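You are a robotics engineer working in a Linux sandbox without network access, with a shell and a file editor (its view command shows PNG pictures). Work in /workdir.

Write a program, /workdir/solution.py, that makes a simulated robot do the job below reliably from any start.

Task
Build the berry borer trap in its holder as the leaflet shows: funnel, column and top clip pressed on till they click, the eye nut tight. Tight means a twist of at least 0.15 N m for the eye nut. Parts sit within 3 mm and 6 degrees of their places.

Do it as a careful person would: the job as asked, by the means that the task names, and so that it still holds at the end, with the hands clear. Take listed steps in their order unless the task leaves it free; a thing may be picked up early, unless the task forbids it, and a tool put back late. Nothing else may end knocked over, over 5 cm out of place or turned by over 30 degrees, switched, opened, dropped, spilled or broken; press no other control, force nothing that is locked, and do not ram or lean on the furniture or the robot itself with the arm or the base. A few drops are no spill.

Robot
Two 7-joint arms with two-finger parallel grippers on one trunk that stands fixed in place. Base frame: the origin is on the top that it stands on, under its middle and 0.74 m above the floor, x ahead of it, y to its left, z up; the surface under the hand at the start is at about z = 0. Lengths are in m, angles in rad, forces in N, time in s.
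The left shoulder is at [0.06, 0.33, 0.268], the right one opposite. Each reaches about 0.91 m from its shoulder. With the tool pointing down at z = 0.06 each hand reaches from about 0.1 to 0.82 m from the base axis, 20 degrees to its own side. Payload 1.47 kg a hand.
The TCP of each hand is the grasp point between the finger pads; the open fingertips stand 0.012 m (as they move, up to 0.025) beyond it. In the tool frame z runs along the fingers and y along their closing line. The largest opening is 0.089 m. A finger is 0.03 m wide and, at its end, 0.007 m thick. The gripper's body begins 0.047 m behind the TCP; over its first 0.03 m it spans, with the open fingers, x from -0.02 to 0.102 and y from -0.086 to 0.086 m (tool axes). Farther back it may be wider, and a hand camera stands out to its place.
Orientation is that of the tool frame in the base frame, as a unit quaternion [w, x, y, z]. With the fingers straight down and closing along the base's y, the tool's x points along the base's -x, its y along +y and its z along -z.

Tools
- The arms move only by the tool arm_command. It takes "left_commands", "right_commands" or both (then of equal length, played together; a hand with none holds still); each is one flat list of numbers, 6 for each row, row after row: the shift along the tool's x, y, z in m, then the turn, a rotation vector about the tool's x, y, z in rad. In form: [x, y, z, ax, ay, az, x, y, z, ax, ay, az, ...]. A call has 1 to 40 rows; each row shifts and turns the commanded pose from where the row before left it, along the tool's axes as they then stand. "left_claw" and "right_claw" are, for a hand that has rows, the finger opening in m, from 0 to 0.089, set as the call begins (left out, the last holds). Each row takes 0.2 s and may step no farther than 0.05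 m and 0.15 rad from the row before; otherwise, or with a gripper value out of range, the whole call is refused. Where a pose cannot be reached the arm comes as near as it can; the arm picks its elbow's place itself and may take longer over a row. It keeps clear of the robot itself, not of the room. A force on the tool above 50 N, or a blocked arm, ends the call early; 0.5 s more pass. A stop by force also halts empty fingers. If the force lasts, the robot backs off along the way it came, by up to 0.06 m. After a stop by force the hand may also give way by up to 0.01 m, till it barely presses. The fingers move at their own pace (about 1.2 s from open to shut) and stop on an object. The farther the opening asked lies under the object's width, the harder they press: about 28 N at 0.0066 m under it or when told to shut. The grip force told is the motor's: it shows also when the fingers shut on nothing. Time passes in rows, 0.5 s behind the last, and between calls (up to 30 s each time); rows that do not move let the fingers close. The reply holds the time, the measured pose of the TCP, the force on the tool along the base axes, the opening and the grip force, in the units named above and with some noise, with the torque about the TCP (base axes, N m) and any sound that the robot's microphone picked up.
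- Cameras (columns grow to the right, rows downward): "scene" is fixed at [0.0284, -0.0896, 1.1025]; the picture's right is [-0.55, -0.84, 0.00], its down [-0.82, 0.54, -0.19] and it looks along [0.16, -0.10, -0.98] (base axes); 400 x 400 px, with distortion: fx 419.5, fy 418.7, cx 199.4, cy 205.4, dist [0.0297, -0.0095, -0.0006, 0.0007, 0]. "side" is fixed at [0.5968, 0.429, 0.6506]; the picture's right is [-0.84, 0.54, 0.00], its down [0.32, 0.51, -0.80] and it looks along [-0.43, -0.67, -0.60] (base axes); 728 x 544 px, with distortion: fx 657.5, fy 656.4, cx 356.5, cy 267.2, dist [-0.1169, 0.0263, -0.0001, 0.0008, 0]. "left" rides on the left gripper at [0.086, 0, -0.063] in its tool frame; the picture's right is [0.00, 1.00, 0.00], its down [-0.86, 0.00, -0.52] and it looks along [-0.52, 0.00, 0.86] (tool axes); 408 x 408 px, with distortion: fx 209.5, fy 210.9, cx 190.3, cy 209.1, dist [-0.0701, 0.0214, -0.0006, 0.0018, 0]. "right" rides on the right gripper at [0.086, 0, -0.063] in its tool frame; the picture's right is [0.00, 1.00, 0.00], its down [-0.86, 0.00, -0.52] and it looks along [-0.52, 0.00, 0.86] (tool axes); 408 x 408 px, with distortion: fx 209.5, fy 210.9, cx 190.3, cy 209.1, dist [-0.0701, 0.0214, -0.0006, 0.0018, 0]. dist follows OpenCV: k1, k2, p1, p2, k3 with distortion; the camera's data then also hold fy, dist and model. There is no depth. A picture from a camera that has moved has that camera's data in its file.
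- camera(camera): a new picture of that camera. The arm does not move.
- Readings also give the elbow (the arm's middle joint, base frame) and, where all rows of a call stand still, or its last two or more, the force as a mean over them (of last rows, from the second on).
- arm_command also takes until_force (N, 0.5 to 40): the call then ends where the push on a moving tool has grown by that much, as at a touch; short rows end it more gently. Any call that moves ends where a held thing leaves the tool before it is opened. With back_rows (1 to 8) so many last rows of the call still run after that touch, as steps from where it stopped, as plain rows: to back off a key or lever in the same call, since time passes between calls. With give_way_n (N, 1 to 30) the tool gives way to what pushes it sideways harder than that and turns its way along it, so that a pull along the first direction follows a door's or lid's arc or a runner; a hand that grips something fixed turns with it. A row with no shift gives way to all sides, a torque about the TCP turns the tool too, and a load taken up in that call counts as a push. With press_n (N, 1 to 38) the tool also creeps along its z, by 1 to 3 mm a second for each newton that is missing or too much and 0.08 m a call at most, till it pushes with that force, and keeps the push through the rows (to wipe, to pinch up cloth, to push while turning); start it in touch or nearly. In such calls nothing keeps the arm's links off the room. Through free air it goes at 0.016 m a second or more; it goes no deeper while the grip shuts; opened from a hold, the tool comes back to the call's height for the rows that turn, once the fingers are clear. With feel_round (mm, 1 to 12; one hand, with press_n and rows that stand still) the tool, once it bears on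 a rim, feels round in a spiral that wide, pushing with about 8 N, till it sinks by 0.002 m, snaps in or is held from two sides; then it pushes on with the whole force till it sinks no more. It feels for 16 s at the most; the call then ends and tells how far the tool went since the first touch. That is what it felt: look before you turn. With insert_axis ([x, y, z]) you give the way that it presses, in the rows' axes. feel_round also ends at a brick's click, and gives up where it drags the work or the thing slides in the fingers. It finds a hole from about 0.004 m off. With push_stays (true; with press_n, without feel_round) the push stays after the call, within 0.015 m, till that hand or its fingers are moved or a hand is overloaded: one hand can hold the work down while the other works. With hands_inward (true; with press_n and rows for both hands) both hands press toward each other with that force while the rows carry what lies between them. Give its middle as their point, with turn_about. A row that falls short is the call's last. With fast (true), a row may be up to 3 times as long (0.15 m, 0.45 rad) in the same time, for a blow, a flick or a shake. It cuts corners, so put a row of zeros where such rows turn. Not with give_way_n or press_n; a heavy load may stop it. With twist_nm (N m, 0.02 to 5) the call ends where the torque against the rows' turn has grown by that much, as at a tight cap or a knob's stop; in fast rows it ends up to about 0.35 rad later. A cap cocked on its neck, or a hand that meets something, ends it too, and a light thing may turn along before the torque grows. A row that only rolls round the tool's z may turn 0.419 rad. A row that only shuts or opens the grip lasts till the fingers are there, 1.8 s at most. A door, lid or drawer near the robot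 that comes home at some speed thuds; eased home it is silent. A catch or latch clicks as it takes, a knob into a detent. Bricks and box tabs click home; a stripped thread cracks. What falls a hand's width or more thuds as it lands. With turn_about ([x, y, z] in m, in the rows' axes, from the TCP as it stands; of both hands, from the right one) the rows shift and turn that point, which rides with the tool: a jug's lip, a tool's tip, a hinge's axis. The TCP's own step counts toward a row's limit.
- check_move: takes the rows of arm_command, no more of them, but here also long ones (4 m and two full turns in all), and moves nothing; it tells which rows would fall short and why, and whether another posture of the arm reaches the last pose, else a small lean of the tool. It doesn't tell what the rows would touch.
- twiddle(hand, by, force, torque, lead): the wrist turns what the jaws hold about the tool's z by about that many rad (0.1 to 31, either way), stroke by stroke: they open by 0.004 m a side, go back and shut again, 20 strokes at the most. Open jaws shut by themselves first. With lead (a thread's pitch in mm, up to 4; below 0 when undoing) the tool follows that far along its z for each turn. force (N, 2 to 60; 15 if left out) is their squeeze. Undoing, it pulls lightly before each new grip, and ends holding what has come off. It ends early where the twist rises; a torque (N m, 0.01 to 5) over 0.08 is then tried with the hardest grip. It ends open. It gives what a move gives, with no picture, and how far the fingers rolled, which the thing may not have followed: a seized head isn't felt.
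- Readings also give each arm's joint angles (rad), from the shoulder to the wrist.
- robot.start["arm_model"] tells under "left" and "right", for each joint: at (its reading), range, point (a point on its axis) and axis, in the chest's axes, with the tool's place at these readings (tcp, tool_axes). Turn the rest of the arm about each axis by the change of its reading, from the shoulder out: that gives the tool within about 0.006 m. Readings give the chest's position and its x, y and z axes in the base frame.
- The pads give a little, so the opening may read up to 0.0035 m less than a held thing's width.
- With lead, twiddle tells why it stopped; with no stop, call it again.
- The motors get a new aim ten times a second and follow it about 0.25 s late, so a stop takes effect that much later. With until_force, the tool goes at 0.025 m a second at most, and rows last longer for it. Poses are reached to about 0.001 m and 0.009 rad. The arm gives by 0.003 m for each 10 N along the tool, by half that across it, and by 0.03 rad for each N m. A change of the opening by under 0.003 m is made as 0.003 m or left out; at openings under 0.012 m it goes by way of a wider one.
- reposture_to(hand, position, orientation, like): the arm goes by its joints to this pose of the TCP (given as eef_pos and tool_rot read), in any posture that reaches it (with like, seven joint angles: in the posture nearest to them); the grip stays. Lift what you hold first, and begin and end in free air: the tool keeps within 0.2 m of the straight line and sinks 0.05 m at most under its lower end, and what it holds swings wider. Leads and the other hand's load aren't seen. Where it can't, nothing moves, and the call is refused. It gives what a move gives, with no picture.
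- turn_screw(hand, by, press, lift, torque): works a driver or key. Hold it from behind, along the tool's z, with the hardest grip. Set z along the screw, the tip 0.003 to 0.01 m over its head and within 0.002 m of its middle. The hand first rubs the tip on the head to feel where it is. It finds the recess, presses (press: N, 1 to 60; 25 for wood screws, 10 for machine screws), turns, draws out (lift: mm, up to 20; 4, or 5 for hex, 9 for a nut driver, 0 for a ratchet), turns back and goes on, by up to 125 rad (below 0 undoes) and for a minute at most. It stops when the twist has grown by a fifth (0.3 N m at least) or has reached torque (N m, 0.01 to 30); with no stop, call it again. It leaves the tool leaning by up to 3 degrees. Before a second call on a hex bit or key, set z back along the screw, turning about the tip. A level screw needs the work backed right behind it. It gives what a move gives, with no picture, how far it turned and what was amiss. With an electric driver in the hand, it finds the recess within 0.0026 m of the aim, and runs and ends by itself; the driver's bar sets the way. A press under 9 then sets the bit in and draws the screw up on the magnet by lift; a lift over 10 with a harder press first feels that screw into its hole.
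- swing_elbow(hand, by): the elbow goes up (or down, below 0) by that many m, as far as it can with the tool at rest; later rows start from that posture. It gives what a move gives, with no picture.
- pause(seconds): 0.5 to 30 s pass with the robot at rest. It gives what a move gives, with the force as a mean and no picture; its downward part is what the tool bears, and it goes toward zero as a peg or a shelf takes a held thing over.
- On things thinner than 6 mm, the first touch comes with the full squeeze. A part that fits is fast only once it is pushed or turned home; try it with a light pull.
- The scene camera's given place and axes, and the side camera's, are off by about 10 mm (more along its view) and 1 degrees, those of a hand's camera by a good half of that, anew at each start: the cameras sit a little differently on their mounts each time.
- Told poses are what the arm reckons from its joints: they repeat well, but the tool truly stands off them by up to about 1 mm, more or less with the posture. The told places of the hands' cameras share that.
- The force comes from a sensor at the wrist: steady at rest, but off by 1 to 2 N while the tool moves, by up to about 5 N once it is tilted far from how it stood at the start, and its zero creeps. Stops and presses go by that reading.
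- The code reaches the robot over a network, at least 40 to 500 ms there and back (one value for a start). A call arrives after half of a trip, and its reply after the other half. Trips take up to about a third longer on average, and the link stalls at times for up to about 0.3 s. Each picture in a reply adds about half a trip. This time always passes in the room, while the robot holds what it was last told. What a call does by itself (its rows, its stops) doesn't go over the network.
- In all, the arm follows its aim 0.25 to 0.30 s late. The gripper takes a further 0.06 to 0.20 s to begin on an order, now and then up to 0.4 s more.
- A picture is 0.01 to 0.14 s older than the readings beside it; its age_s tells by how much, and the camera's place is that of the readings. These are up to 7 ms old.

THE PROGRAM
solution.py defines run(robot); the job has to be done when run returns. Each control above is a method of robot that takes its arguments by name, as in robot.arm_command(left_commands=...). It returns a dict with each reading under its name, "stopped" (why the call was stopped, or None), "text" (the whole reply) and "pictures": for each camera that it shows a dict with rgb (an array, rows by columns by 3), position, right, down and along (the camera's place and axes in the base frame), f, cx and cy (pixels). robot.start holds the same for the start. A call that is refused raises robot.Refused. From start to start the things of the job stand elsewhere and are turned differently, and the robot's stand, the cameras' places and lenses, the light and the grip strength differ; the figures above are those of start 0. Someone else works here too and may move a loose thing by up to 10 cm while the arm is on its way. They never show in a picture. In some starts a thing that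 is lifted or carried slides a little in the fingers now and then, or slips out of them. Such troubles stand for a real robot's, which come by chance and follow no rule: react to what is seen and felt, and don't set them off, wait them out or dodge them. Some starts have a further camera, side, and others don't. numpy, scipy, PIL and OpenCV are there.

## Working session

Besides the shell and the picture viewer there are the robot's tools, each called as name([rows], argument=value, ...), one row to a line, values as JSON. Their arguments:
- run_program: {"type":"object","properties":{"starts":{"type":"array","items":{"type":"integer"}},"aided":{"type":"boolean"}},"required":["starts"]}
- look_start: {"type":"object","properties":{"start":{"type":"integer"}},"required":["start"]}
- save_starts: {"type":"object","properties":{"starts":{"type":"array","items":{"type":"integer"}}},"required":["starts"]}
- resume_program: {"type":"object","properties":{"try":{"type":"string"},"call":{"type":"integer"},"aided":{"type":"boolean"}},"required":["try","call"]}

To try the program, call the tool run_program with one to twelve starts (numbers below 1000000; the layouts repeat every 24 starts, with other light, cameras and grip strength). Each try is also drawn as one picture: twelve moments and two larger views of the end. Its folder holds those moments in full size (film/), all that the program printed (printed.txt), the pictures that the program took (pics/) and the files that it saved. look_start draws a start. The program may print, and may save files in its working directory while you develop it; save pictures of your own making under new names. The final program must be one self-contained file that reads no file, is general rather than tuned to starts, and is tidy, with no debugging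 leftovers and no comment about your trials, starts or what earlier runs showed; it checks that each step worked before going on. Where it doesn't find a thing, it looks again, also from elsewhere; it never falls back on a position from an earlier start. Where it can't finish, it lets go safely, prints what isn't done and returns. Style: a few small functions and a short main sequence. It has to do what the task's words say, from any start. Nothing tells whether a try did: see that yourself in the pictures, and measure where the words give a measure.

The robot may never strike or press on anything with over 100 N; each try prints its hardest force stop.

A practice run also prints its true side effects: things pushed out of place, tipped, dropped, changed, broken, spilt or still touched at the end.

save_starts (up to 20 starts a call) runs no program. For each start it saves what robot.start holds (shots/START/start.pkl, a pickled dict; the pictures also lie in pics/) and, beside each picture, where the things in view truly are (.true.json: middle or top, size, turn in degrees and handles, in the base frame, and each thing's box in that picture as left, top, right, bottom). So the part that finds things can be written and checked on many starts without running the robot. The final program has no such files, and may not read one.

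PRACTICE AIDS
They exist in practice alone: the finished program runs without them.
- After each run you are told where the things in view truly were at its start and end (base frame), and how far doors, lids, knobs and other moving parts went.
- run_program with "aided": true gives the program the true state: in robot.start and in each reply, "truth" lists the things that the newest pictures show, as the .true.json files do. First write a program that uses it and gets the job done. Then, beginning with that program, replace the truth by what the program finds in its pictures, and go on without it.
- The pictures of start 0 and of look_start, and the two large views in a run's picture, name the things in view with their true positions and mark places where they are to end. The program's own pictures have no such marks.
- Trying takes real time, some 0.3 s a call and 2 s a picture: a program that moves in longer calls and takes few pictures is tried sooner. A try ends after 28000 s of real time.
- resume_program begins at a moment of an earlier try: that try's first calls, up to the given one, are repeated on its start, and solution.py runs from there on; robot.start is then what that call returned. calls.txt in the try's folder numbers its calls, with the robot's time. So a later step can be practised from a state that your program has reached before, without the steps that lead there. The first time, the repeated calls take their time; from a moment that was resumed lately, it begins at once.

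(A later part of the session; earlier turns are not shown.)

```bash
cd /workdir && sed -n 200,620p solution.py
```

```text
    @cached_property
    def filling(self):
        """Points spread through the inside."""
        points = np.random.default_rng(0).uniform(self.low, self.high, (4000, 3))
        return points[self.distance(points) < 0][:60]

    @cached_property
    def balls(self):
        """Balls (x, y, z, radius) that cover the shape."""
        points = np.vstack([self.corners, self.edges[0]])
        cells = np.unique(np.floor((points - self.middle) / (0.3 * self.radius)), axis=0, return_inverse=True)[1]
        groups = [points[cells.ravel() == cell] for cell in range(cells.max() + 1)]
        return np.array([(*g.mean(0), np.linalg.norm(g - g.mean(0), axis=1).max()) for g in groups])


# ---------------------------------------------------------------- the gripper

WIDEST = 89 * MM
AJAR = 14 * MM  # how much wider than a thing the fingers open


def tip_depth(width):
    """How far the fingertips stand beyond the TCP at this opening."""
    return np.sqrt(0.055 ** 2 - (width / 2 - 0.009) ** 2) - 0.030


def hand_balls(width):
    """Balls (x, y, z, radius) that cover the gripper at each opening, in the tool frame; the last two, its camera."""
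    width = np.asarray(width)
    finger = [(x, 3.5, -z, 3.5) for x in (-11.5, -4, 4, 11.5) for z in (3.5, 11, 19)]
    finger += [(x, 8, -z, 8) for x in (-7, 7) for z in (28, 40)] + [(0, 12, -52, 16), (0, 24, -70, 16)]
    finger = np.array(finger) * MM + np.stack([0 * width, width / 2, tip_depth(width), 0 * width], -1)[..., None, :]
    body = np.array([(0, y * side, z, r) for side in (1, -1) for y, z, r in ((20, -68, 24), (22, -95, 36))]
                    + [(0, 0, -130, 50), (-40, 0, -85, 28), (58, 0, -88, 14), (91, 0, -70, 22)]) * MM
    return np.concatenate([finger, finger * [1, -1, 1, 1], np.broadcast_to(body, np.shape(width) + body.shape)], -2)


def working_hand(width):
    """Balls that cover the gripper as it shuts on a width, or lets go."""
    return np.concatenate([hand_balls(width)[..., :-8, :], hand_balls(width + AJAR)], -2)


def carried(poses, balls):
    """Balls given in a frame, at each pose of that frame."""
    centres = balls[..., :3] @ np.swapaxes(poses[..., :3, :3], -1, -2) + poses[..., None, :3, 3]
    return np.concatenate([centres, np.broadcast_to(balls[..., 3:], centres.shape[:-1] + (1,))], -1)


def room_between(balls, others):
    """The least distance between two sets of balls, for each row of them."""
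    if others.ndim == 2:
        distances = cdist(others[:, :3], balls[..., :3].reshape(-1, 3)) - others[:, 3:]
        return (distances.min(0).reshape(balls.shape[:-1]) - balls[..., 3]).min(-1)
    offsets = balls[..., None, :3] - others[..., None, :, :3]
    return (np.sqrt(np.einsum("...i,...i", offsets, offsets)) - balls[..., 3:] - others[..., None, :, 3]).min((-1, -2))


def room_among(balls, things, enough=0.05):
    """The least distance between a set of balls and some things, for each row of balls."""
    rows = balls.reshape(-1, *balls.shape[-2:])
    least = np.full(len(rows), enough)
    for thing in things:
        bulk, reach, open_rows = thing.kind.bulk, rows[..., 3] + thing.kind.berth, least > -0.01
        apart = cdist(apply(thing.pose, bulk.middle[None]), rows.reshape(-1, 4)[:, :3])
        room = apart.reshape(reach.shape) - bulk.radius - reach
        for distance in (bulk.box_distance, bulk.distance):
            near = (room < least[:, None]) & open_rows[:, None]
            if near.any():
                room[near] = np.maximum(room[near], distance(apply(inv(thing.pose), rows[near][:, :3])) - reach[near])
        np.minimum(least, room.min(1), out=least, where=open_rows)
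    return least.reshape(balls.shape[:-2])


# ---------------------------------------------------------------- the things of the job

# A grip: the tool's pose in the thing's frame, and so on. In a rough one the thing may settle anyhow.
GRIP = np.dtype([("tool", float, (4, 4)), ("width", float), ("cost", float), ("rough", bool)])


@dataclass(eq=False)
class Kind:
    """A kind of thing, in its own frame: z up from its foot."""
    name: str
    shape: Shape
    colour: list = None
    symmetry: int = 4  # how many turns about z look alike
    tilts: tuple = ((0, 0),)  # the ways it can lie, the usual one first: degrees about z, then degrees of tipping
    pinches: tuple = ()  # where fingers can hold it: (x, z, closing axis, width, bite, cost), in mm
    rolls: bool = False  # whether it can roll about z between the fingers
    reversible: bool = False  # whether it looks much the same end for end
    berth: float = 0.0  # how much wider the arms keep from it
    bulk: Shape = None  # what the arms keep from, where that is more than what is seen

    def __post_init__(self):
        self.bulk = self.bulk or self.shape

    @cached_property
    def rests(self):
        """Its poses at rest on the bench, with its middle over the origin."""
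        turns = [spin(X, tip * DEG) @ spin(Z, about * DEG) @ pose(-self.shape.middle) for about, tip in self.tilts]
        return [shift(z=-apply(turn, self.bulk.corners)[:, 2].min()) @ turn for turn in turns]

    @cached_property
    def grips(self):
        """Grips from all sides of each pinch that leave the rest of the thing untouched."""
        grips = []
        for x, z, axis, width, bite, cost in self.pinches:
            across = unit(np.cross(axis, -Z))
            straight = pose((x * MM, 0, z * MM), np.c_[across, axis, np.cross(across, axis)])
            for angle, flip, aside, share in itertools.product(range(0, 360, 15), spins(2), (0, -9, 9), (1, 0.55)):
                tip = straight @ spin(Y, angle * DEG) @ flip @ shift(aside * MM, 0, share * bite * MM)
                grips.append((tip @ shift(z=-tip_depth(width * MM)), width * MM,
                              cost + 0.04 * abs(aside) + 1.2 * (1 - share), False))
        grips = np.array(grips, GRIP)
        hands = [carried(grips["tool"] @ shift(z=-back), hand_balls(grips["width"] + wider))
                 for back, wider in ((0, 2 * MM), (0, AJAR), (12 * MM, AJAR), (25 * MM, AJAR))]
        return grips[room_among(np.concatenate(hands, 1), [Thing(self, np.eye(4))], 2 * MM) > 0.2 * MM]


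@dataclass(eq=False)
class Thing:
    kind: Kind
    pose: np.ndarray

    @property
    def middle(self):
        return apply(self.pose, self.kind.shape.middle)

    @property
    def name(self):
        return self.kind.name


def besides(thing, things):
    return [other for other in things if other is not thing]


# Colours against the bench's, as logarithms of brightness, red to green and yellow to blue:
# the mean and the spread of each shade, the most telling shade first.
WHITE = [((0.45, -0.1, -0.17), (0.45, 0.07, 0.08))]
BLACK = [((-0.6, -0.11, -0.2), (0.3, 0.07, 0.09)), ((-1.3, -0.06, -0.18), (0.35, 0.12, 0.11))]
STEEL = [((0.05, -0.18, -0.3), (0.45, 0.07, 0.1))]
GREEN = [((-0.3, -0.6, -0.05), (0.55, 0.22, 0.15))]
RED = [((-0.4, 0.85, 0.32), (0.5, 0.3, 0.2))]
YELLOW = [((-0.15, 0.07, 0.85), (0.5, 0.1, 0.3))]
WOOD = [((0.57, 0.015, 0.12), (0.22, 0.06, 0.07))]
DARK_WOOD = [((0.2, 0.15, 0.3), (0.3, 0.1, 0.13))]

HOLDER = Kind("holder", Shape(*tube(110, 51.6, (8, 33)), loft(SQUARE, (106, 0), (106, 8.1))), WOOD)
RACK = Kind("rack", Shape(box((-35, 35), (-90, 90), (0, 20))), DARK_WOOD, symmetry=2)
LEAFLET = Kind(
    "leaflet", Shape(apply(shift(0, -0.0962, 0.003) @ spin(X, 60.7 * DEG), box((-210, 210), (0, 302), (-2, 0)))),
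    WHITE, symmetry=1, berth=3 * MM,
    bulk=Shape(np.array([box((-210, 210), (-97, 97), (0, 0))[0], box((-210, 210), (50, 56), (267, 267))[0]])))
JAR = Kind(
    "catch jar", Shape(*tube(50, 44.6, (0, 62)), loft(SQUARE, (48, 0), (48, 4))),
    WHITE, reversible=True, tilts=((0, 0), (0, 90), (0, 180)),
    pinches=((0, 50, Y, 50, 14, 0), (0, 14, Y, 50, 14, 0.5)))
STRAINER = Kind(
    "lift strainer", Shape(*tube(42, 36, (0, 9)), loft(SQUARE, (40, 0), (40, 2)),
                           loft(ROUND, (6, 1), (6, 62)), loft(ROUND, (9, 61), (13, 63), (13, 76), (9, 78))),
    GREEN, rolls=True, tilts=((0, 0), (0, 102)),
    pinches=((0, 70, Y, 13, 8, 0), (0, 30, Y, 6, 10, 0.5), (0, 4.5, Y, 42, 8, 1)))
FUNNEL = Kind(
    "funnel", Shape(loft(SQUARE, (57, 0), (57, 14.4)), loft(DISC, (43, 14), (43, 23.6)),
                    loft(DISC, (43, 23.5), (134, 49.7)), loft(SQUARE, (26, 48), (26, 50)),
                    loft(SQUARE, (17, 49), (17, 66.4), (13.5, 68.2)),
                    *fourfold(box((0, 65.3), (-5, 5), (48.7, 50)), box((62.3, 65.3), (-4.8, 4.8), (49, 76)),
                              box((52, 65.3), (1.8, 4.8), (49, 76)), box((52, 65.3), (-4.8, -1.8), (49, 76)))),
    RED, tilts=((0, 0), (0, 52), (0, 180)),
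    pinches=((0, 60, Y, 17, 8.5, 0), (0, 7, Y, 57, 6, 0.5)))
COLUMN = Kind(
    "column", Shape(*tube(24, 18.4, (0, 85)),
                    *fourfold(box((11, 18), (1.85, 4.85), (0, 73)), box((11, 18), (-4.85, -1.85), (0, 73)))),
    BLACK, reversible=True, tilts=((0, 90), (45, 90), (0, 0), (0, 180)),
    pinches=((0, 60, Y, 36, 10, 0), (0, 42, Y, 36, 10, 0.3), (0, 18, Y, 36, 10, 0.5),
             (0, 60, unit(X + Y), 34, 10, 1), (0, 22, unit(X + Y), 34, 10, 1.3)))
VANE = Kind(
    "vane", Shape(box((-24.5, 24.5), (-1.5, 1.5), (0, 72))),
    RED, symmetry=2, tilts=((0, 90),),
    pinches=((0, 56, Y, 3, 12, 0), (0, 16, Y, 3, 12, 0.5), (0, 18, X, 49, 1.6, 1), (0, 54, X, 49, 1.6, 1)))
VIAL = Kind(
    "lure vial", Shape(loft(ROUND, (16, 0), (16, 42)), loft(ROUND, (14, 41), (14, 50.3), (10.6, 52))),
    YELLOW + WHITE, symmetry=12, reversible=True, tilts=((0, 0), (0, 90), (0, 180)),
    pinches=((0, 37, Y, 16, 7, 0), (0, 40, Y, 16, 4, 0.3), (0, 10, Y, 16, 7, 0.5)))
CLIP = Kind(
    "top clip", Shape(loft(SQUARE, (31, 0), (31, 33)), loft(ROUND, (6, 32), (6, 57)),
                      *fourfold(box((0, 28), (-4, 4), (0, 3.5)))),
    WHITE, rolls=True, tilts=((0, 0), (0, 112), (45, 90)),
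    pinches=((0, 22, Y, 31, 12, 0), (0, 48, Y, 6, 8, 0.8)))
ROOF = Kind(
    "rain roof", Shape(loft(DISC, (136, 0), (136, 3), (38, 20)), loft(ROUND, (30, 19), (30, 31))),
    GREEN, symmetry=12, tilts=((0, 0), (0, 152), (0, 180)),
    pinches=((0, 27, Y, 30, 5.5, 0), (62, 1.9, unit(X + 2.9 * Z), 6, 4, 1.5)))
NUT = Kind(
    "eye nut", Shape(loft(ROUND, (22, 0), (22, 13)), *hoop(11, 6, 24.2)),
    STEEL, symmetry=2, rolls=True, tilts=((0, 110), (0, 0)),
    pinches=((0, 26, Y, 6, 9, 0), *[(0, 7, unit(X + k * 0.18 * Y), 22, 7, 0.5 + k * k) for k in (0, 1, -1)]))

SLOT_PITCH = 36 * MM
SLOTS = [shift(0, (k - 1.5) * SLOT_PITCH, 4 * MM) for k in range(4)]
ROW = Kind("row of vanes", Shape(*[apply(slot, box((-24.5, 24.5), (-1.5, 1.5), (16, 72))) for slot in SLOTS]),
           RED, symmetry=2, bulk=RACK.shape)

BENCH = Kind("bench", Shape(box((-2000, 2000), (-2000, 2000), (-100, 0))))
BEHIND = Kind("whatever is behind the shoulders",
              Shape(*[box((-500, -170), y, (0, 2000)) for y in ((-900, -300), (300, 900))]))
CLUTTER = Kind("whatever is not yet found", Shape(box((250, 2000), (-2000, 2000), (0, 280))))
WALL = Kind("wall", Shape(box((-2000, 2000), (0, 300), (0, 650))))
MAST = Kind("camera mast", Shape(loft(ROUND, (104, 0), (104, 50), (70, 88)), box((-118, 55), (-27, 27), (82, 108)),
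                                 apply(shift(-0.02, 0, 0.1) @ spin(Y, -0.38), box((-25, 25), (-22, 22), (0, 900)))),
            berth=5 * MM)


# ---------------------------------------------------------------- sight

SURE, PLAUSIBLE = 0.29, 0.17  # agreements

# How loose a thing's pose is: in metres along three axes, and in degrees about them.
ON_BENCH = (0.02, 0.02, 0.3 * MM), (0.3, 0.3, 20)
IN_HAND = (0.01, 0.01, 1.5 * MM), (1, 1, 15)  # z along the closing line
ANYHOW = 0.01, 15


def narrowed(loose):
    """How loose a pose still is once it has been measured."""
    return np.minimum(loose[0], MM), np.minimum(loose[1], 1.5)


class Slack:
    """How far some things, or a camera, may be off along and about the axes of a frame."""

    def __init__(self, metres, degrees, frame=None, things=()):
        self.spread = np.r_[np.broadcast_to(metres, 3), np.broadcast_to(degrees, 3) * DEG]
        self.frame, self.things = frame, things
        self.found = np.zeros(6)  # the correction so far, in units of the spread

    @property
    def pose(self):
        return pose(*(self.found * self.spread).reshape(2, 3))

    def correct(self, step):
        before = self.pose
        self.found = self.found + step
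        for thing in self.things:
            thing.pose = self.frame @ self.pose @ inv(self.frame @ before) @ thing.pose


class Camera(Slack):
    """How a hand camera truly sits, and how it renders colours."""

    def __init__(self):
        super().__init__((4 * MM, 4 * MM, 10 * MM), 0.7)
        self.bench_colour = None

    def own(self, views):
        return [view for view in views if view.camera is self]

    def balance(self, views):
        """Take the bench's colour from those pictures that show it in front of the robot."""
        points, colours = np.mgrid[0.1:0.45:0.01, -0.25:0.25:0.01, :1].reshape(3, -1).T, []
        for view in self.own(views):
            pixels, shown = view.project(points)
            colours.append(view.colours(sample(view.image, pixels))[shown])
        self.bench_colour = np.median(np.vstack(colours), 0)


def sample(image, pixels):
    """The image's values at some pixels, interpolated."""
    flat = pixels.reshape(-1, pixels.shape[-2], 2).astype(np.float32)
    values = cv2.remap(image, flat, None, cv2.INTER_LINEAR, borderMode=cv2.BORDER_REPLICATE)
    return values.reshape(pixels.shape[:-1] + image.shape[2:])


def doubled(normals):
    """Unit vectors at twice the angle, so that opposite normals count alike."""
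    x, y = normals.T
    return np.c_[x * x - y * y, 2 * x * y]


class View:
    """A picture, with the robot as it stood."""

    def __init__(self, picture, camera, robot_balls):
        self.image = cv2.GaussianBlur(picture["rgb"].astype(np.float32), (0, 0), 0.6)
        axes = Rotation.from_matrix(np.c_[picture["right"], picture["down"], picture["along"]])
        self.told, self.camera, self.drift = pose(picture["position"], axes.as_matrix()), camera, Slack(0.8 * MM, 0.15)
        self.lens = np.array([[picture["f"], 0, picture["cx"]], [0, picture["fy"], picture["cy"]], [0, 0, 1]])
        self.distortion = np.array(picture["dist"], float)
        grid = np.mgrid[1.5:self.image.shape[0]:4, 1.5:self.image.shape[1]:4][::-1].transpose(1, 2, 0)
        rays = cv2.undistortPoints(grid.reshape(-1, 1, 2), self.lens, self.distortion).reshape(grid.shape)
        rays = unit(np.dstack([rays, np.ones(grid.shape[:2])])) @ self.pose[:3, :3].T
        centres = robot_balls[:, :3] - self.eye
        along = rays @ centres.T
        struck = (along > 0) & ((centres ** 2).sum(1) - along ** 2 < (robot_balls[:, 3] + MM) ** 2)
        self.robot_depth = np.where(struck, along, 9).min(-1)

    @property
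    def pose(self):
        return self.told @ self.camera.pose @ self.drift.pose

    @property
    def eye(self):
        return self.pose[:3, 3]

    @staticmethod
    def colours(rgb):
        return np.log(rgb + 8) @ np.array([[1 / 3, 1, 0.5], [1 / 3, -1, 0.5], [1 / 3, 0, -1]], np.float32)

    def likeness(self, shades, rgb):
        """How much some of the picture's values are like one of some shades, from 0 to 1."""
        seen = self.colours(rgb) - self.camera.bench_colour
        return 1 / (1 + np.min([(((seen - mean) / spread) ** 2).mean(-1) for mean, spread in shades], 0) ** 3)

    def project(self, points):
        """The pixels of some points, and whether the picture shows them unhidden by the robot."""
        local = apply(inv(self.pose), points)
        x, y = (local[..., i] / np.maximum(local[..., 2], MM) for i in (0, 1))
        k1, k2, p1, p2, k3 = self.distortion
        r = np.minimum(x * x + y * y, 3)
        gain = 1 + r * (k1 + r * (k2 + r * k3))
        u = (x * gain + 2 * p1 * x * y + p2 * (r + 2 * x * x)) * self.lens[0, 0] + self.lens[0, 2]
        v = (y * gain + 2 * p2 * x * y + p1 * (r + 2 * y * y)) * self.lens[1, 1] + self.lens[1, 2]
        rows, columns, _ = self.image.shape
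        shown = (local[..., 2] > 0.02) & (u > 2) & (v > 2) & (u < columns - 3) & (v < rows - 3)
        depth = self.robot_depth[(v * shown / 4).astype(int), (u * shown / 4).astype(int)]
        return np.stack([u, v], -1), shown & ((local ** 2).sum(-1) < depth ** 2)

    def scale(self, point):
        """How many pixels a metre takes up at a point."""
        return self.lens[0, 0] / np.linalg.norm(point - self.eye)

    def shows(self, points, things):
        """Whether the picture shows some points, unhidden by the robot and by some things."""
        shown, eye = self.project(points)[1], self.eye
        rays = unit(points - eye)
        for thing in things:
            shape, frame = thing.kind.shape, inv(thing.pose)
            near = shown & (np.linalg.norm(np.cross(rays, thing.middle - eye), axis=1) < shape.radius)
            if near.any():
                shown[near] = ~shape.hides(apply(frame, points[near]), apply(frame, eye), -0.1 * MM)
        return shown

    def outline(self, thing, others):
        """The points of a thing's outline that show, their pixels, and the outline's normals there."""
        points, along = thing.kind.shape.outline(apply(inv(thing.pose), self.eye))
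        points, along = apply(thing.pose, points), along @ thing.pose[:3, :3].T
        shown = self.shows(points, besides(thing, others))
        pixels = self.project(points[shown])[0]
        tangents = self.project(points[shown] + 0.1 * MM * along[shown])[0] - pixels
        return points[shown], pixels, unit(tangents[:, ::-1] * [1, -1] + 1e-12)

    @cached_property
    def edges(self):
        """For each pixel, how much it lies on an edge, as a vector at twice the angle of the edge's normal."""
        scale = np.linalg.norm(self.image, axis=2, keepdims=True) + 40
        gx, gy = (cv2.Scharr(self.image, -1, *order) / (32 * scale) for order in ((1, 0), (0, 1)))
        vectors = np.dstack([(gx * gx - gy * gy).sum(2), 2 * (gx * gy).sum(2)])
        strength = np.sqrt(np.linalg.norm(vectors, axis=2)) + 1e-6
        return vectors / (strength * (cv2.dilate(strength, np.ones((3, 3))) + 0.02))[..., None]

    def without(self, things):
        """This view, less the edges that some things account for."""
        view, marks = copy.copy(self), np.ones(self.image.shape[:2], np.uint8)
        for thing in things:
            columns, rows = self.outline(thing, things)[1].round().astype(int).T
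            marks[rows, columns] = 0
        view.edges = self.edges * cv2.erode(marks, None)[..., None]
        return view

    def uncovered(self, things):
        """For each pixel, whether neither the robot nor one of some things is there."""
        covered = cv2.resize((self.robot_depth < 9).astype(np.uint8), self.image.shape[1::-1])
        for thing in things:
            for solid in (thing.kind.bulk if thing.kind.berth else thing.kind.shape).solids:
                corners = apply(thing.pose, solid.reshape(-1, 3))
                corners = np.vstack([corners, (corners + np.roll(corners, 1, 0)) / 2, (corners + corners[::-1]) / 2])
                corners = corners[apply(inv(self.pose), corners)[:, 2] > 0.02]
                if len(corners):
                    cv2.fillConvexPoly(covered, cv2.convexHull(self.project(corners)[0].round().astype(np.int32)), 1)
        return 1 - cv2.dilate(covered, None, iterations=2)

    def nearest_edges(self, pixels, normals, reach):
        """How far along each normal the best edge lies, and how clear it is."""
        steps = np.arange(-reach - 1, reach + 1.01, 0.5)
        line = pixels[:, None] + steps[:, None] * normals[:, None]
        profile = sum(sample(self.image, line + k * normals[:, None, ::-1] * [1, -1]) for k in (-1, 0, 1)) / 3
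        slope = np.linalg.norm(profile[:, 2:] - profile[:, :-2], axis=-1)
        before, here, after = slope[:, :-2], slope[:, 1:-1], slope[:, 2:]
        contrast = (here >= before) * (here > after) * here / (np.linalg.norm(profile[:, 2:-2], axis=-1) + 40)
        offsets = steps[2:-2] + 0.25 * (before - after) / np.minimum(before - 2 * here + after, -1e-6)
        best = np.arange(len(pixels)), (np.sqrt(contrast) * np.exp(-(steps[2:-2] / reach) ** 2)).argmax(1)
        return np.clip(offsets[best], -reach, reach), np.minimum(contrast[best] / 0.1, 1) ** 2


def fit(views, things, slacks, others, reaches=(4, 2.5, 1.5, 1.5)):
    """Correct the slacks, and each view's drift, till the things' outlines lie on the pictures' edges."""
    slacks = list(slacks) + [view.drift for view in views]
    for reach in reaches:
        blocks = []
        for view, thing in itertools.product(views, things):
            points, pixels, normals = view.outline(thing, others)
            if len(points) < 5:
                continue
            moved = view.project(points + 0.01 * MM * np.eye(3)[:, None])[0]
            gradient = ((moved - pixels) * normals).sum(-1).T / (0.01 * MM)
            rows = np.zeros((len(points), len(slacks), 6))
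            for i, slack in enumerate(slacks):
                if thing in slack.things or slack in (view.camera, view.drift):
                    frame, sense = (slack.frame, 1) if slack.things else (view.pose, -1)
                    levers = np.stack([gradient, np.cross(points - frame[:3, 3], gradient)], 1) @ frame[:3, :3]
                    rows[:, i] = sense * levers.reshape(-1, 6) * slack.spread
            blocks.append((rows.reshape(len(points), -1), *view.nearest_edges(pixels, normals, reach)))
        if not blocks:
            return
        rows, offsets, clarity = map(np.concatenate, zip(*blocks))
        found, step = np.concatenate([slack.found for slack in slacks]), np.zeros(rows.shape[1])
        for scale in np.array([2, 1, 1, 1]) * max(0.5, reach / 4):
            weighted = rows.T * (clarity / (1 + ((offsets - rows @ step) / scale) ** 2) ** 2 / (3 * scale) ** 2)
            step = np.linalg.solve(weighted @ rows + np.eye(len(step)), weighted @ offsets - found)
```

```bash
cd /workdir && sed -n 620,1130p solution.py
```

```text
            step = np.linalg.solve(weighted @ rows + np.eye(len(step)), weighted @ offsets - found)
        for slack, part in zip(slacks, step.reshape(-1, 6)):
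            slack.correct(part)


def agreement(thing, views, others, shifts=np.zeros((1, 3)), blurs=None):
    """How well a thing's outline and colour agree with the pictures, from 0 to 1, for each of some shifts."""
    sums, counts = np.zeros((2, len(shifts))), np.zeros((2, 1))
    for i, view in enumerate(views):
        points, _, normals = view.outline(thing, others)
        filling = apply(thing.pose, thing.kind.shape.filling)
        filling = filling[view.shows(filling, besides(thing, others))]
        if len(points) > 4 and len(filling):
            stride = len(points) // 120 + 1 if blurs else 1
            edges = sample(blurs[i] if blurs else view.edges, view.project(points[::stride] + shifts[:, None])[0])
            inside = sample(view.image, view.project(filling + shifts[:, None])[0])
            sums[0] += stride * (edges * doubled(normals[::stride])).sum((1, 2))
            sums[1] += view.likeness(thing.kind.colour, inside).sum(1)
            counts += [[len(points)], [len(filling)]]
    outline, colour = sums / (counts + [[50], [3]])
    return outline * (0.25 + 0.75 * np.minimum(colour / 0.6, 1))


def right_way_round(thing, views, others):
    """A thing's pose, turned end for end if clearly more of its outline then lies on edges."""
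    middle = pose(thing.kind.shape.middle)
    poses, support = [thing.pose, thing.pose @ middle @ DOWN @ inv(middle)], [10, 0]
    for view, i in itertools.product(views, (0, 1)):
        _, pixels, normals = view.outline(Thing(thing.kind, poses[i]), besides(thing, others))
        if len(pixels):
            support[i] += (sample(view.edges, pixels) * doubled(normals)).sum() - 0.2 * len(pixels)
    return poses[np.argmax(support)]


def best_fit(thing, guesses, views, others, axes, loose, reach):
    """Fit a thing from each of some poses, loose along and about some axes; returns the best agreement and its pose."""
    results, drifts = [(0.0, thing.pose)], [view.drift.found for view in views]
    for thing.pose in guesses:
        fit(views, [thing], [Slack(*loose, pose(thing.middle, axes), [thing])], others, (reach, reach, 2.5, 1.5))
        if thing.kind.reversible:
            thing.pose = right_way_round(thing, views, others)
        results.append((agreement(thing, views, others)[0], thing.pose))
        for view, drift in zip(views, drifts):
            view.drift.found = drift
    return max(results, key=FIRST)


def search(thing, views, others, frame, span, turn, loose, trust=1.0):
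    """Try a thing's poses across a frame's x-y plane and about its z axis, fit the best; returns its agreement.

    A pose close to its present one is preferred by the factor trust.
    """
    start, step, axes = thing.pose, max(span / 5, 2 * MM), frame[:3, :3]
    offsets = np.arange(-round(span / step), round(span / step) + 1) * step
    shifts = np.array(list(itertools.product(offsets, offsets))) @ axes[:, :2].T
    angles = np.linspace(-turn, turn, 2 * int(np.ceil(turn / max(2 * step / thing.kind.shape.radius, 0.07))) + 1)
    turned = [frame @ spin(Z, angle) @ inv(frame) @ start for angle in angles]
    widths = [step * view.scale(thing.middle) for view in views]
    blurs = [cv2.GaussianBlur(view.edges, (0, 0), 0.6 * width) for view, width in zip(views, widths)]
    scores = np.array([agreement(Thing(thing.kind, T), views, besides(thing, others), shifts, blurs)
                       for T in turned]).reshape(len(angles), len(offsets), len(offsets))
    scores[scores < ndimage.maximum_filter(scores, 3)] = 0
    peaks = [pose(shifts[best % len(shifts)]) @ turned[best // len(shifts)]
             for best in np.argsort(-scores, axis=None)[:4] if scores.flat[best] > 0.6 * scores.max() > 0]
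    close = best_fit(thing, [start], views, others, axes, narrowed(loose), 3)
    anywhere = best_fit(thing, [start] + peaks, views, others, axes, loose, round(1.5 + np.median(widths)))
    rating, thing.pose = close if trust * close[0] > anywhere[0] else anywhere
    return rating


def search_anyhow(kind, spot, views, others):
    """The thing of a kind that agrees best with the pictures, near a spot and turned any way, and its agreement."""
    step = 1.5 * MM + kind.shape.radius / 14
    places = spot + step * np.mgrid[-8:9, -8:9, -8:9].reshape(3, -1).T
    lattice = np.mgrid[-11:12, -11:12].reshape(2, -1).T[:, None]
    turns = [pose(turn=turn) @ pose(-kind.shape.middle)
             for turn in Rotation.random(2400 // kind.symmetry, 0).as_matrix()]
    scores = np.zeros((len(turns), len(places)), np.float32)
    for view in views:
        width, centre = step * view.scale(spot), view.project(spot)[0]
        coloured = cv2.dilate(view.likeness(kind.colour, view.image), None, iterations=2).astype(np.float32)
        blur = cv2.GaussianBlur(view.edges * coloured[..., None], (0, 0), 0.6 * width)
        nearest = cdist((view.project(places)[0] - centre) / width, lattice[:, 0]).argmin(1)
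        for turn, score in zip(turns, scores):
            _, pixels, normals = view.outline(Thing(kind, pose(spot) @ turn), [])
            stride = len(pixels) // 80 + 1
            if len(pixels):
                edges = sample(blur, pixels[::stride] + width * lattice).reshape(len(lattice), -1)
                score += (edges @ doubled(normals[::stride]).ravel())[nearest] / (len(pixels) / stride + 10)
    guesses = [pose(places[scores[i].argmax()]) @ turns[i] for i in np.argsort(-scores.max(1))[:24]]
    thing, reach = Thing(kind, guesses[0]), round(2 + 1.3 * step * views[0].scale(spot))
    rating, thing.pose = best_fit(thing, guesses, views, others, np.eye(3), ANYHOW, reach)
    return rating, thing


def likely_spots(kind, heights, views, others):
    """The places at some heights, beside other things, that best show a patch of a kind's colour and size."""
    step = max(4 * MM, kind.shape.radius / 10)
    points = np.stack(np.meshgrid(np.arange(-0.17, 1.05, step), np.arange(-0.9, 0.6, step), heights), -1).swapaxes(1, 2)
    votes, counts = np.zeros((2, *points.shape[:-1]))
    for view in views:
        pixels, shown = view.project(points)
        weight = shown * sample(view.uncovered(others), pixels) / ((points - view.eye) ** 2).sum(-1)
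        votes += weight * sample(view.likeness(kind.colour[:1], view.image), pixels)
        counts += weight
    votes /= counts + 2
    size = kind.shape.radius / step * np.array([1, 0, 1])
    patches = ndimage.gaussian_filter(votes, 0.3 * size) - ndimage.gaussian_filter(votes, size)
    patches[patches < ndimage.maximum_filter(patches, int(size[0]) + 2)] = 0
    best = np.argsort(-patches, axis=None)[:6]
    return points.reshape(-1, 3)[best[patches.flat[best] > 0.02]]


def best_views(thing, views, others):
    """The nearest of the views that show much of a thing."""
    filling, others = apply(thing.pose, thing.kind.shape.filling), besides(thing, others)
    shares = [view.shows(filling, others).mean() for view in views]
    showing = [view for view, share in zip(views, shares) if share > 0.35 * max(shares)]
    return sorted(showing, key=lambda view: -view.scale(thing.middle))[:4 + int(20 * thing.kind.shape.radius)]


def sighting(kind, place, views, others, span=4 * MM, turn=0.0):
    """The agreement of a thing of a kind that stands at about a place, and that thing."""
    thing = Thing(kind, place)
    views = best_views(thing, views, others)
    rating = search(thing, views, others, pose(thing.middle), span, turn, ON_BENCH) if views else 0.0
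    return rating if len(views) > 1 else min(rating, PLAUSIBLE), thing


def sighting_at_rest(kind, rest, spot, views, others):
    turn = PI / kind.symmetry if lean_of(rest) % PI < 0.01 else PI
    return sighting(kind, pose(spot * [1, 1, 0]) @ rest, views, others, 5 * MM + 0.55 * kind.shape.radius, turn)


def usual_sightings(kind, views, others):
    """Sightings of a thing that stands on the bench in its usual way."""
    for spot in likely_spots(kind, [apply(kind.rests[0], kind.shape.filling)[:, 2].mean()], views, others):
        yield sighting_at_rest(kind, kind.rests[0], spot, views, others)


def best_sighting(kind, places, spots, views, others):
    """The best sighting at some places, or near some spots: at rest on the bench or, if that agrees better, anyhow."""
    results = [(0.0, None)] + [sighting(kind, place, views, others) for place in places]
    for spot in spots:
        if spot[2] < kind.shape.radius + 0.04:
            results += [sighting_at_rest(kind, rest, spot, views, others) for rest in kind.rests]
        near = best_views(Thing(kind, pose(spot - kind.shape.middle)), views, others)
        if kind.pinches and len(near) > 1:
            rating, thing = search_anyhow(kind, spot, near, others)
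            results.append((rating / 1.15, thing))
    return max(results, key=FIRST)


# ---------------------------------------------------------------- arms

CAMERA = pose((0.086, 0, -0.063), unit(np.array([[0, 1, 0], [-0.856, 0, -0.517], [-0.517, 0, 0.856]])).T)


class Chain:
    """Kinematics of one arm, for many postures at once."""

    def __init__(self, start, hand):
        model = start["arm_model"][hand]
        chest = pose(start["chest position"], np.array(start["chest axes"]).T)
        self.at, (self.low, self.high) = np.array(model["at"]), np.array(model["range"]).T
        self.low[1::2] = -1.1, 0.35, 0.15  # shoulder, elbow and wrist keep off their singular postures
        self.points = apply(chest, np.array(model["point"]))
        self.axes = unit(np.array(model["axis"]) @ chest[:3, :3].T)
        self.tool = chest @ pose(model["tcp"], Rotation.from_matrix(np.array(model["tool_axes"]).T).as_matrix())
        x, y, _ = self.points[0]
        self.base = np.array([(x, y, z, 0.066) for z in (0, 0.05, 0.1, 0.15, 0.2)] + [(x - 0.075, y, 0.03, 0.035)])

    def forward(self, q):
        """Tool poses, joint points and joint axes of the postures q."""
        R, t = np.tile(np.eye(3), (len(q), 1, 1)), np.zeros((len(q), 3))
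        points, axes = np.empty((2, len(q), 7, 3))
        for i, angle in enumerate((q - self.at).T):
            points[:, i], axes[:, i] = R @ self.points[i] + t, R @ self.axes[i]
            R = R @ Rotation.from_rotvec(angle[:, None] * self.axes[i]).as_matrix()
            t = points[:, i] - R @ self.points[i]
        T = np.tile(np.eye(4), (len(q), 1, 1))
        T[:, :3, :3], T[:, :3, 3] = R, t
        return T @ self.tool, points, axes

    def spare(self, q):
        """How far each posture is from the nearest joint limit."""
        return np.minimum(q - self.low, self.high - q).min(-1)

    def solve(self, goals, q, rounds=10, swivel=None):
        """Postures near q that reach the goals, and whether they do; swivel draws the third joint to a value."""
        for i in range(rounds):
            T, points, axes = self.forward(q)
            error = np.c_[goals[:, :3, 3] - T[:, :3, 3], 0.3 * turn_of(goals @ T.transpose(0, 2, 1))][..., None]
            J = np.concatenate([np.cross(axes, T[:, None, :3, 3] - points), 0.3 * axes], 2).transpose(0, 2, 1)
            wish = np.zeros((len(q), 7, 1))
            if swivel is not None and i < rounds - 6:
                wish[:, 2, 0] = swivel - q[:, 2]
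            Jt = J.transpose(0, 2, 1)
            step = (wish + Jt @ np.linalg.solve(J @ Jt + 2e-4 * np.eye(6), error - J @ wish))[..., 0]
            q = q + step * np.minimum(1, 0.5 / (np.abs(step).max(1, keepdims=True) + 1e-9))
            if swivel is not None:
                q[:, 4::2] = (q[:, 4::2] + PI * (q[:, 5:6] > 0)) % (2 * PI) - PI
                q[:, 5] = np.abs(q[:, 5])
        return q, (np.linalg.norm(error[..., 0], axis=1) < MM) & (self.spare(q) > 0.07)

    def postures(self, goals):
        """Postures that reach the goals, with several swivels of the elbow, and their goals' indices."""
        index, swivel = np.repeat(np.arange(len(goals)), 3), np.tile([0, -0.6, 0.6], len(goals))
        wrist, sense = goals[index, :3, 3] - 0.25 * goals[index, :3, 2] - self.points[0], np.sign(self.axes[0, 2])
        q = np.tile([0, -0.2, 0, 1.8, 0, 1.4, 0], (len(index), 1))
        q[:, 0], q[:, 2] = (np.arctan2(wrist[:, 1], wrist[:, 0]) - 0.9 * swivel) * sense, swivel * sense
        roll = self.forward(q)[0][:, :3, :3].transpose(0, 2, 1) @ goals[index, :3, :3]
        q[:, 6] = np.arctan2(roll[:, 1, 0] - roll[:, 0, 1], roll[:, 0, 0] + roll[:, 1, 1]) * sense
        q, good = self.solve(goals[index], q, 22, swivel * sense)
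        return index[good], q[good]

    def links(self, q):
        """The tool poses, and balls that cover the shoulder and upper arm, the forearm, and the wrist."""
        T, p, a = self.forward(q)
        upper = [(p[:, 1] + s * a[:, 1], 0.068) for s in (-0.035, 0.035)]
        upper += [(p[:, 1] + s * (p[:, 3] - p[:, 1]), 0.085) for s in (0.35, 0.7)]
        fore = [(p[:, 3] + s * (p[:, 5] - p[:, 3]), r) for s, r in ((0, 0.1), (0.25, 0.1), (0.5, 0.085), (0.75, 0.08))]
        wrist = [(p[:, 5], 0.075)] + [(p[:, 6] - s * T[:, :3, 2], 0.055) for s in (0.1, 0.04)]
        return T, *(np.stack([np.c_[c, np.full(len(q), r)] for c, r in part], 1) for part in (upper, fore, wrist))


class Arm:
    """One arm with its gripper and its camera."""

    def __init__(self, cell, hand):
        self.cell, self.hand, self.chain, self.camera = cell, hand, Chain(cell.state, hand), Camera()
        self.aim = self.tool  # the commanded pose, from which rows count
        self.load = self.hold = None  # the held thing, and its pose in the tool frame
        self.failures = []  # tool poses that it did not get to

    def reading(self, name):
        return np.array(self.cell.state[f"{self.hand}_{name}"])

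    @property
    def other(self):
        return next(arm for arm in self.cell.arms if arm is not self)

    @property
    def tool(self):
        return pose(self.reading("eef_pos"), Rotation.from_quat(np.roll(self.reading("tool_rot"), -1)).as_matrix())

    @property
    def posture(self):
        return self.reading("joint angles")

    @property
    def width(self):
        return float(self.reading("width"))

    def tool_balls(self):
        balls = hand_balls(self.width)
        return np.vstack([balls, carried(self.hold, self.load.kind.shape.balls)]) if self.load else balls

    def body(self, q=None, tool_balls=None):
        """Balls that cover the arm, its hand and its load: as it stands, or in given postures."""
        T, *links = self.chain.links(self.posture[None] if q is None else q)
        balls = np.concatenate([*links, carried(T, self.tool_balls() if tool_balls is None else tool_balls)], 1)
        return balls[0] if q is None else balls

    def others_balls(self, beside):
        """The part of the other arm that cannot make way, and further balls."""
        chain = self.other.chain
        return np.vstack([chain.base, [*chain.points[1], 0.11]] + ([] if beside is None else [beside]))

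    def room(self, q, tool_balls, things, beside=None):
        """For each posture, the least distance to some things, to the robot itself and to further balls."""
        T, upper, fore, wrist = self.chain.links(q)
        hand = np.concatenate([wrist, carried(T, tool_balls)], 1)
        moving = np.concatenate([upper[:, 2:], fore, hand], 1)
        return np.min([room_among(moving, things), room_between(moving, self.others_balls(beside)),
                       room_between(hand, self.chain.base), room_between(hand, upper),
                       room_between(hand[:, 3:], fore[:, :3]) + 0.03], 0)

    def reach(self, ways, tool_balls, things, costs=0.0, beside=None, count=60):
        """For the cheapest of some ways, the best posture to begin each, and the cost: infinite where there is none.

        A way is a row of tool poses, short straight moves apart.
        """
        balls = np.broadcast_to(tool_balls, (len(ways), *tool_balls.shape[-2:]))
        best, totals, costs = np.zeros((len(ways), 7)), np.full(len(ways), np.inf), np.broadcast_to(costs, len(ways))
        tried = np.argsort(costs, kind="stable")[:np.isfinite(costs).sum()]
        for k in (1, 0)[-ways.shape[1]:]:
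            hands = carried(ways[tried[:25 * count], k], balls[tried[:25 * count]])
            tried = tried[:25 * count][(room_among(hands, things, MM) > 0)
                                       & (room_between(hands, self.others_balls(beside)) > 0)]
        tried = tried[:count]
        if len(tried):
            index, q = self.chain.postures(ways[tried, 0])
            index, further, room, spare = tried[index], q, np.inf, np.inf
            for poses in np.moveaxis(ways[index], 1, 0) if len(q) else ():
                before, (further, good) = further, self.chain.solve(poses, further, 8)
                good &= np.abs(further - before).max(1) < 1
                room = np.minimum(room, np.where(good, self.room(further, balls[index], things, beside), -1))
                spare = np.minimum(spare, self.chain.spare(further))
            cost = (0.4 * np.abs(q[:, 2]) + 0.1 * np.abs(q[:, 4]) + 0.03 * np.abs(q - self.posture).sum(1)
                    + 3 * np.maximum(0.3 - spare, 0) + np.where(room > 0, 0.004 / (room + 0.003), np.inf))
            order = np.argsort(-cost)
            best[index[order]], totals[index[order]] = q[order], cost[order]
        return best, totals + costs + self.doubts(ways)

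    def doubts(self, ways):
        """A cost for each way that is like one that has failed."""
        gaps = [gap(ways, failed) for failed in self.failures]
        return sum(2 * ((distance < 0.02) & (angle < 0.3)).any(1) for distance, angle in gaps)

    def steer(self, goal, control, **arguments):
        """Call a control that takes the tool toward a pose; tells why the move was stopped, if it was."""
        stopped = self.cell.call(control, **arguments)["stopped"]
        self.aim = between(goal, self.tool, 0.3 if gap(goal, self.tool)[0] < 1.2 * MM and not stopped else 1)
        if self.load:
            self.load.pose = self.tool @ self.hold
        for arm in self.cell.arms:
            if arm.load and arm.width < MM:
                self.cell.lose(arm.load)
        return stopped

    def glide(self, goal, step=0.025, turn=0.1, **options):
        """Move straight toward a pose, in rows of a given size; tells why the move was stopped, if it was."""
        distance, angle = gap(self.aim, goal)
        count = max(1, int(np.ceil(max(distance / step, angle / turn))))
        way = [between(self.aim, goal, i / count) for i in range(min(count, 40) + 1)]
        rows = [inv(a) @ b for a, b in zip(way, way[1:])]
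        commands = {f"{self.hand}_commands": [round(float(v), 7) for row in rows for v in (*row[:3, 3], *turn_of(row))]}
        stopped = self.steer(way[-1], "arm_command", **commands, **options)
        if count > 40 and not stopped and gap(way[-1], self.tool)[0] < 5 * MM:
            return self.glide(goal, step, turn, **options)
        return stopped

    def move(self, goal):
        """Move straight to a pose through free air."""
        for _ in range(2):
            stopped = self.glide(goal)
            if stopped and "left the tool" not in stopped:  # which is also said of a thing that was only pressed on
                break
            if gap(goal, self.tool)[0] < 4 * MM:
                return
        self.failures.append(goal)
        raise Trouble(f"the {self.hand} hand did not get there ({stopped or 'out of reach'})")

    def touch(self, goal, force, step=1.5 * MM):
        """Move slowly toward a pose, till something pushes back; tells whether it did."""
        return bool(self.glide(goal, step, until_force=force))

    def roll(self, goal, step, **options):
        """Roll about the tool's z, in steps of an angle, to a pose; tells whether the twist stopped it."""
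        change = inv(self.aim) @ goal
        angle = np.sign(step) * ((np.sign(step) * turn_of(change)[2] + 1) % (2 * PI) - 1)
        count = max(1, int(np.ceil(angle / step)))
        shifts = [spin(Z, -angle * k / count)[:3, :3] @ change[:3, 3] / count for k in range(count)]
        commands = {f"{self.hand}_commands": np.ravel([(*way, 0, 0, angle / count) for way in shifts]).tolist()}
        return "torque" in (self.steer(goal, "arm_command", **commands, **options) or "")

    def open(self, width):
        if abs(width - self.width) > 1.5 * MM:
            self.glide(self.aim, **{f"{self.hand}_claw": float(np.clip(width, 0, WIDEST))})

    def back_off(self, part):
        """If the hand is close to something, or to where a part was, draw it straight up or back along the fingers."""
        poses = np.array([self.tool, shift(z=0.06) @ self.tool, self.tool @ shift(z=-0.05)])
        things = self.cell.obstacles(part) + ([] if self.cell.carrier(part) else [part])
        room = room_among(carried(poses, self.tool_balls()), things, 0.02)
        if room.argmax():
            self.glide(poses[room.argmax()], 5 * MM, until_force=10)

    def leg_is_free(self, a, b, ends, room_at, berth):
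        """Whether the joints may run straight from a to b; less room will do near the ends (x, y, z, room)."""
        q = np.linspace(a, b, int(np.abs(a - b).max() / 0.04) + 3)
        path = self.chain.forward(q)[0][:, :3, 3]
        astray = cdist(path, np.linspace(path[0], path[-1], 20)).min(1).max()
        if astray > 0.17 or path[:, 2].min() < min(path[0, 2], path[-1, 2]) - 0.04:
            return False
        need = np.minimum((0.15 * cdist(path, ends[:, :3]) + ends[:, 3] - 2 * MM).min(1), berth)
        return (room_at(q) > need).all()

    def waypoints(self, ends, count):
        """Postures to travel by: the ends drawn back, up, inward and aside, and others scattered between them."""
        random, tools = self.cell.random, self.chain.forward(ends)[0]
        inward = np.array([0.35, self.chain.points[0, 1] / 2, 0])
        moved = [pose(rise * Z + pull * (inward - T[:3, 3] * [1, 1, 0])) @ T @ shift(z=-back) for T in tools
                 for back, rise, pull in ((0, 0.05, 0), (0, 0.14, 0), (0.07, 0, 0), (0.12, 0.1, 0), (0, 0.2, 0.4))]
        some = np.maximum(random.integers(-len(ends), len(ends), count // 4), 0)
        moved += [pose(random.normal(0.04 * Z, 0.05)) @ T for T in tools[some]]
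        q, good = self.chain.solve(np.array(moved), np.vstack([np.repeat(ends, 5, 0), ends[some]]))
        a, b = random.choice(q[:5], count), random.choice(q[5:5 * len(ends)], count)
        share, spread = random.uniform((-0.3, 0.1), (1.3, 0.55), (count, 2)).T[..., None]
        scattered = a + np.clip(share, 0, 1) * (b - a) + spread * random.normal(size=(count, 7))
        return np.vstack([q[good], scattered[self.chain.spare(scattered) > 0.07]])

    def run_joints(self, q):
        T = self.chain.forward(q[None])[0][0]
        quaternion = np.roll(Rotation.from_matrix(T[:3, :3]).as_quat(), 1)
        return self.steer(T, "reposture_to", hand=self.hand, position=T[:3, 3].tolist(),
                          orientation=quaternion.tolist(), like=q.tolist())

    def go_by_joints(self, q):
        """Go to a posture, and back if something is in the way; tells whether the robot agreed to go."""
        start, stopped = self.posture, None
        try:
            stopped = self.run_joints(q)
            if not stopped:
                return True
            self.failures.append(self.tool)
            self.run_joints(start)
        except self.cell.robot.Refused:
            if not stopped:
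                return False
        raise Trouble(f"the {self.hand} arm was stopped on its way ({stopped})")

    def travel(self, goals, costs, count, berth):
        """Take a short free way over so many waypoints to a cheap one of some postures; tells which, or None."""
        balls, things, beside = self.tool_balls(), self.cell.obstacles(self.load), self.other.body()

        def room_at(q):
            return self.room(q, balls, things, beside)

        nodes = np.vstack([self.posture, goals])
        ends = np.c_[self.chain.forward(nodes)[0][:, :3, 3], room_at(nodes)]
        costs = np.where(ends[1:, 3] > 0, 4 * costs, np.inf)
        ends, waypoints = ends[np.r_[True, ends[1:, 3] > 0]], self.waypoints(nodes, count)
        nodes = np.vstack([nodes, waypoints[room_at(waypoints) > 0.01]])
        lengths, here, free, refused = cdist(*[nodes * [1.5, 1.5, 1, 1, 0.6, 0.6, 0.3]] * 2) + 0.5, 0, set(), set()
        for _ in range(3 * count):
            distances, before = dijkstra(lengths, indices=here, return_predecessors=True)
            totals = distances[1:len(goals) + 1] + costs
            way = [totals.argmin() + 1]
            if way == [here] or np.isinf(totals.min()):
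                break
            while way[0] != here:
                way.insert(0, before[way[0]])
            leg = next((leg for leg in zip(way, way[1:]) if leg not in free), None)
            if leg and self.leg_is_free(*nodes[list(leg)], ends, room_at, berth):
                free.add(leg)
                continue
            if not leg and self.go_by_joints(nodes[way[1]]):
                here = way[1]
                continue
            if not leg:
                leg = here, way[1]
                if way[1] in refused:
                    lengths[:, way[1]] = np.inf
                    self.failures.append(self.chain.forward(nodes[way[1:2]])[0][0])
                refused.add(way[1])
            lengths[leg] = lengths[leg[::-1]] = np.inf
            lengths[:, list(leg)] += 0.15  # so that a hard goal is given up for an easier one
        return here - 1 if 0 < here <= len(goals) else None

    def make_room(self, q, way, margin):
        """Have the other arm retire if it is within a margin of a way that begins in a posture."""
        wanted = self.body(self.chain.solve(way, np.tile(q, (len(way), 1)))[0]).reshape(-1, 4)
        if room_between(wanted, self.other.body()) < margin and not self.other.retire(wanted):
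            self.retire()
            self.other.retire(wanted)

    def go_to_any(self, ways, costs=0.0, beside=None, tool_balls=None):
        """Go to the beginning of the most convenient of some ways; tells which, or None.

        The other arm makes room, unless the ways are to lead past given balls.
        """
        tool_balls, things = self.tool_balls() if tool_balls is None else tool_balls, self.cell.obstacles(self.load)
        for count, margin, berth in ((50, 0.045, 0.025), (400, 0.3, 0.01)):
            q, totals = self.reach(ways, tool_balls, things, costs, beside, count)
            if beside is None and np.isfinite(totals.min()):
                self.make_room(q[totals.argmin()], ways[totals.argmin()], margin)
                possible = np.where(np.isfinite(totals), costs, np.inf)
                q, totals = self.reach(ways, tool_balls, things, possible, self.other.body(), count)
            best = np.argsort(totals)[:np.isfinite(totals).sum()]
            best = best[~np.tril(cdist(q[best, :6], q[best, :6]) < 0.3, -1).any(1)][:12]
            reached = self.travel(q[best], totals[best], count // 2 + 20, berth) if len(best) else None
            if reached is not None:
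                return best[reached]
        return None

    def retire(self, wanted=np.zeros((0, 4))):
        """Go up and aside, out of the other arm's way and of the room that it wants; tells whether it did."""
        choices = np.array(list(itertools.product(range(-15, 106, 20), (0.3, 0.2), (0.35, 0.5), range(4))))
        side, base = np.sign(self.chain.points[0, 1]), self.chain.points[0] * [1, 1, 0]
        goals = np.array([pose(base, side * swing * DEG * Z) @ shift(out, 0, high) @ DOWN @ spin(Z, roll * PI / 2)
                          for swing, out, high, roll in choices])
        costs = np.abs(choices[:, :3] - (55, 0.3, 0.35)) @ (0.01, 2, 2)
        return self.go_to_any(goals[:, None], costs, np.vstack([self.other.body(), wanted])) is not None

    def look(self):
        robot = [self.chain.base, self.body(tool_balls=hand_balls(self.width)[:-2]),
                 self.other.chain.base, self.other.body(tool_balls=hand_balls(self.other.width))]
        return View(self.cell.call("camera", camera=self.hand)["pictures"][self.hand], self.camera, np.vstack(robot))


# ---------------------------------------------------------------- the work cell

class Cell:
    """The robot and what is known of its surroundings."""

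    def __init__(self, robot):
        self.robot, self.state, self.sounds = robot, dict(robot.start), []
        self.random = np.random.default_rng(0)
        self.arms = [Arm(self, "left"), Arm(self, "right")]
        self.room = [Thing(kind, np.eye(4)) for kind in (BENCH, BEHIND)]
        self.things = [Thing(MAST, np.eye(4))]  # all whose place is known
        self.trap = []  # the holder and the parts that are set
        self.slots = []  # the vanes' places in the rack

    def call(self, control, **arguments):
        reply = getattr(self.robot, control)(**arguments)
        self.state.update(reply)
        self.sounds += [line for line in reply["text"].splitlines() if line.startswith("heard")]
        return reply
```

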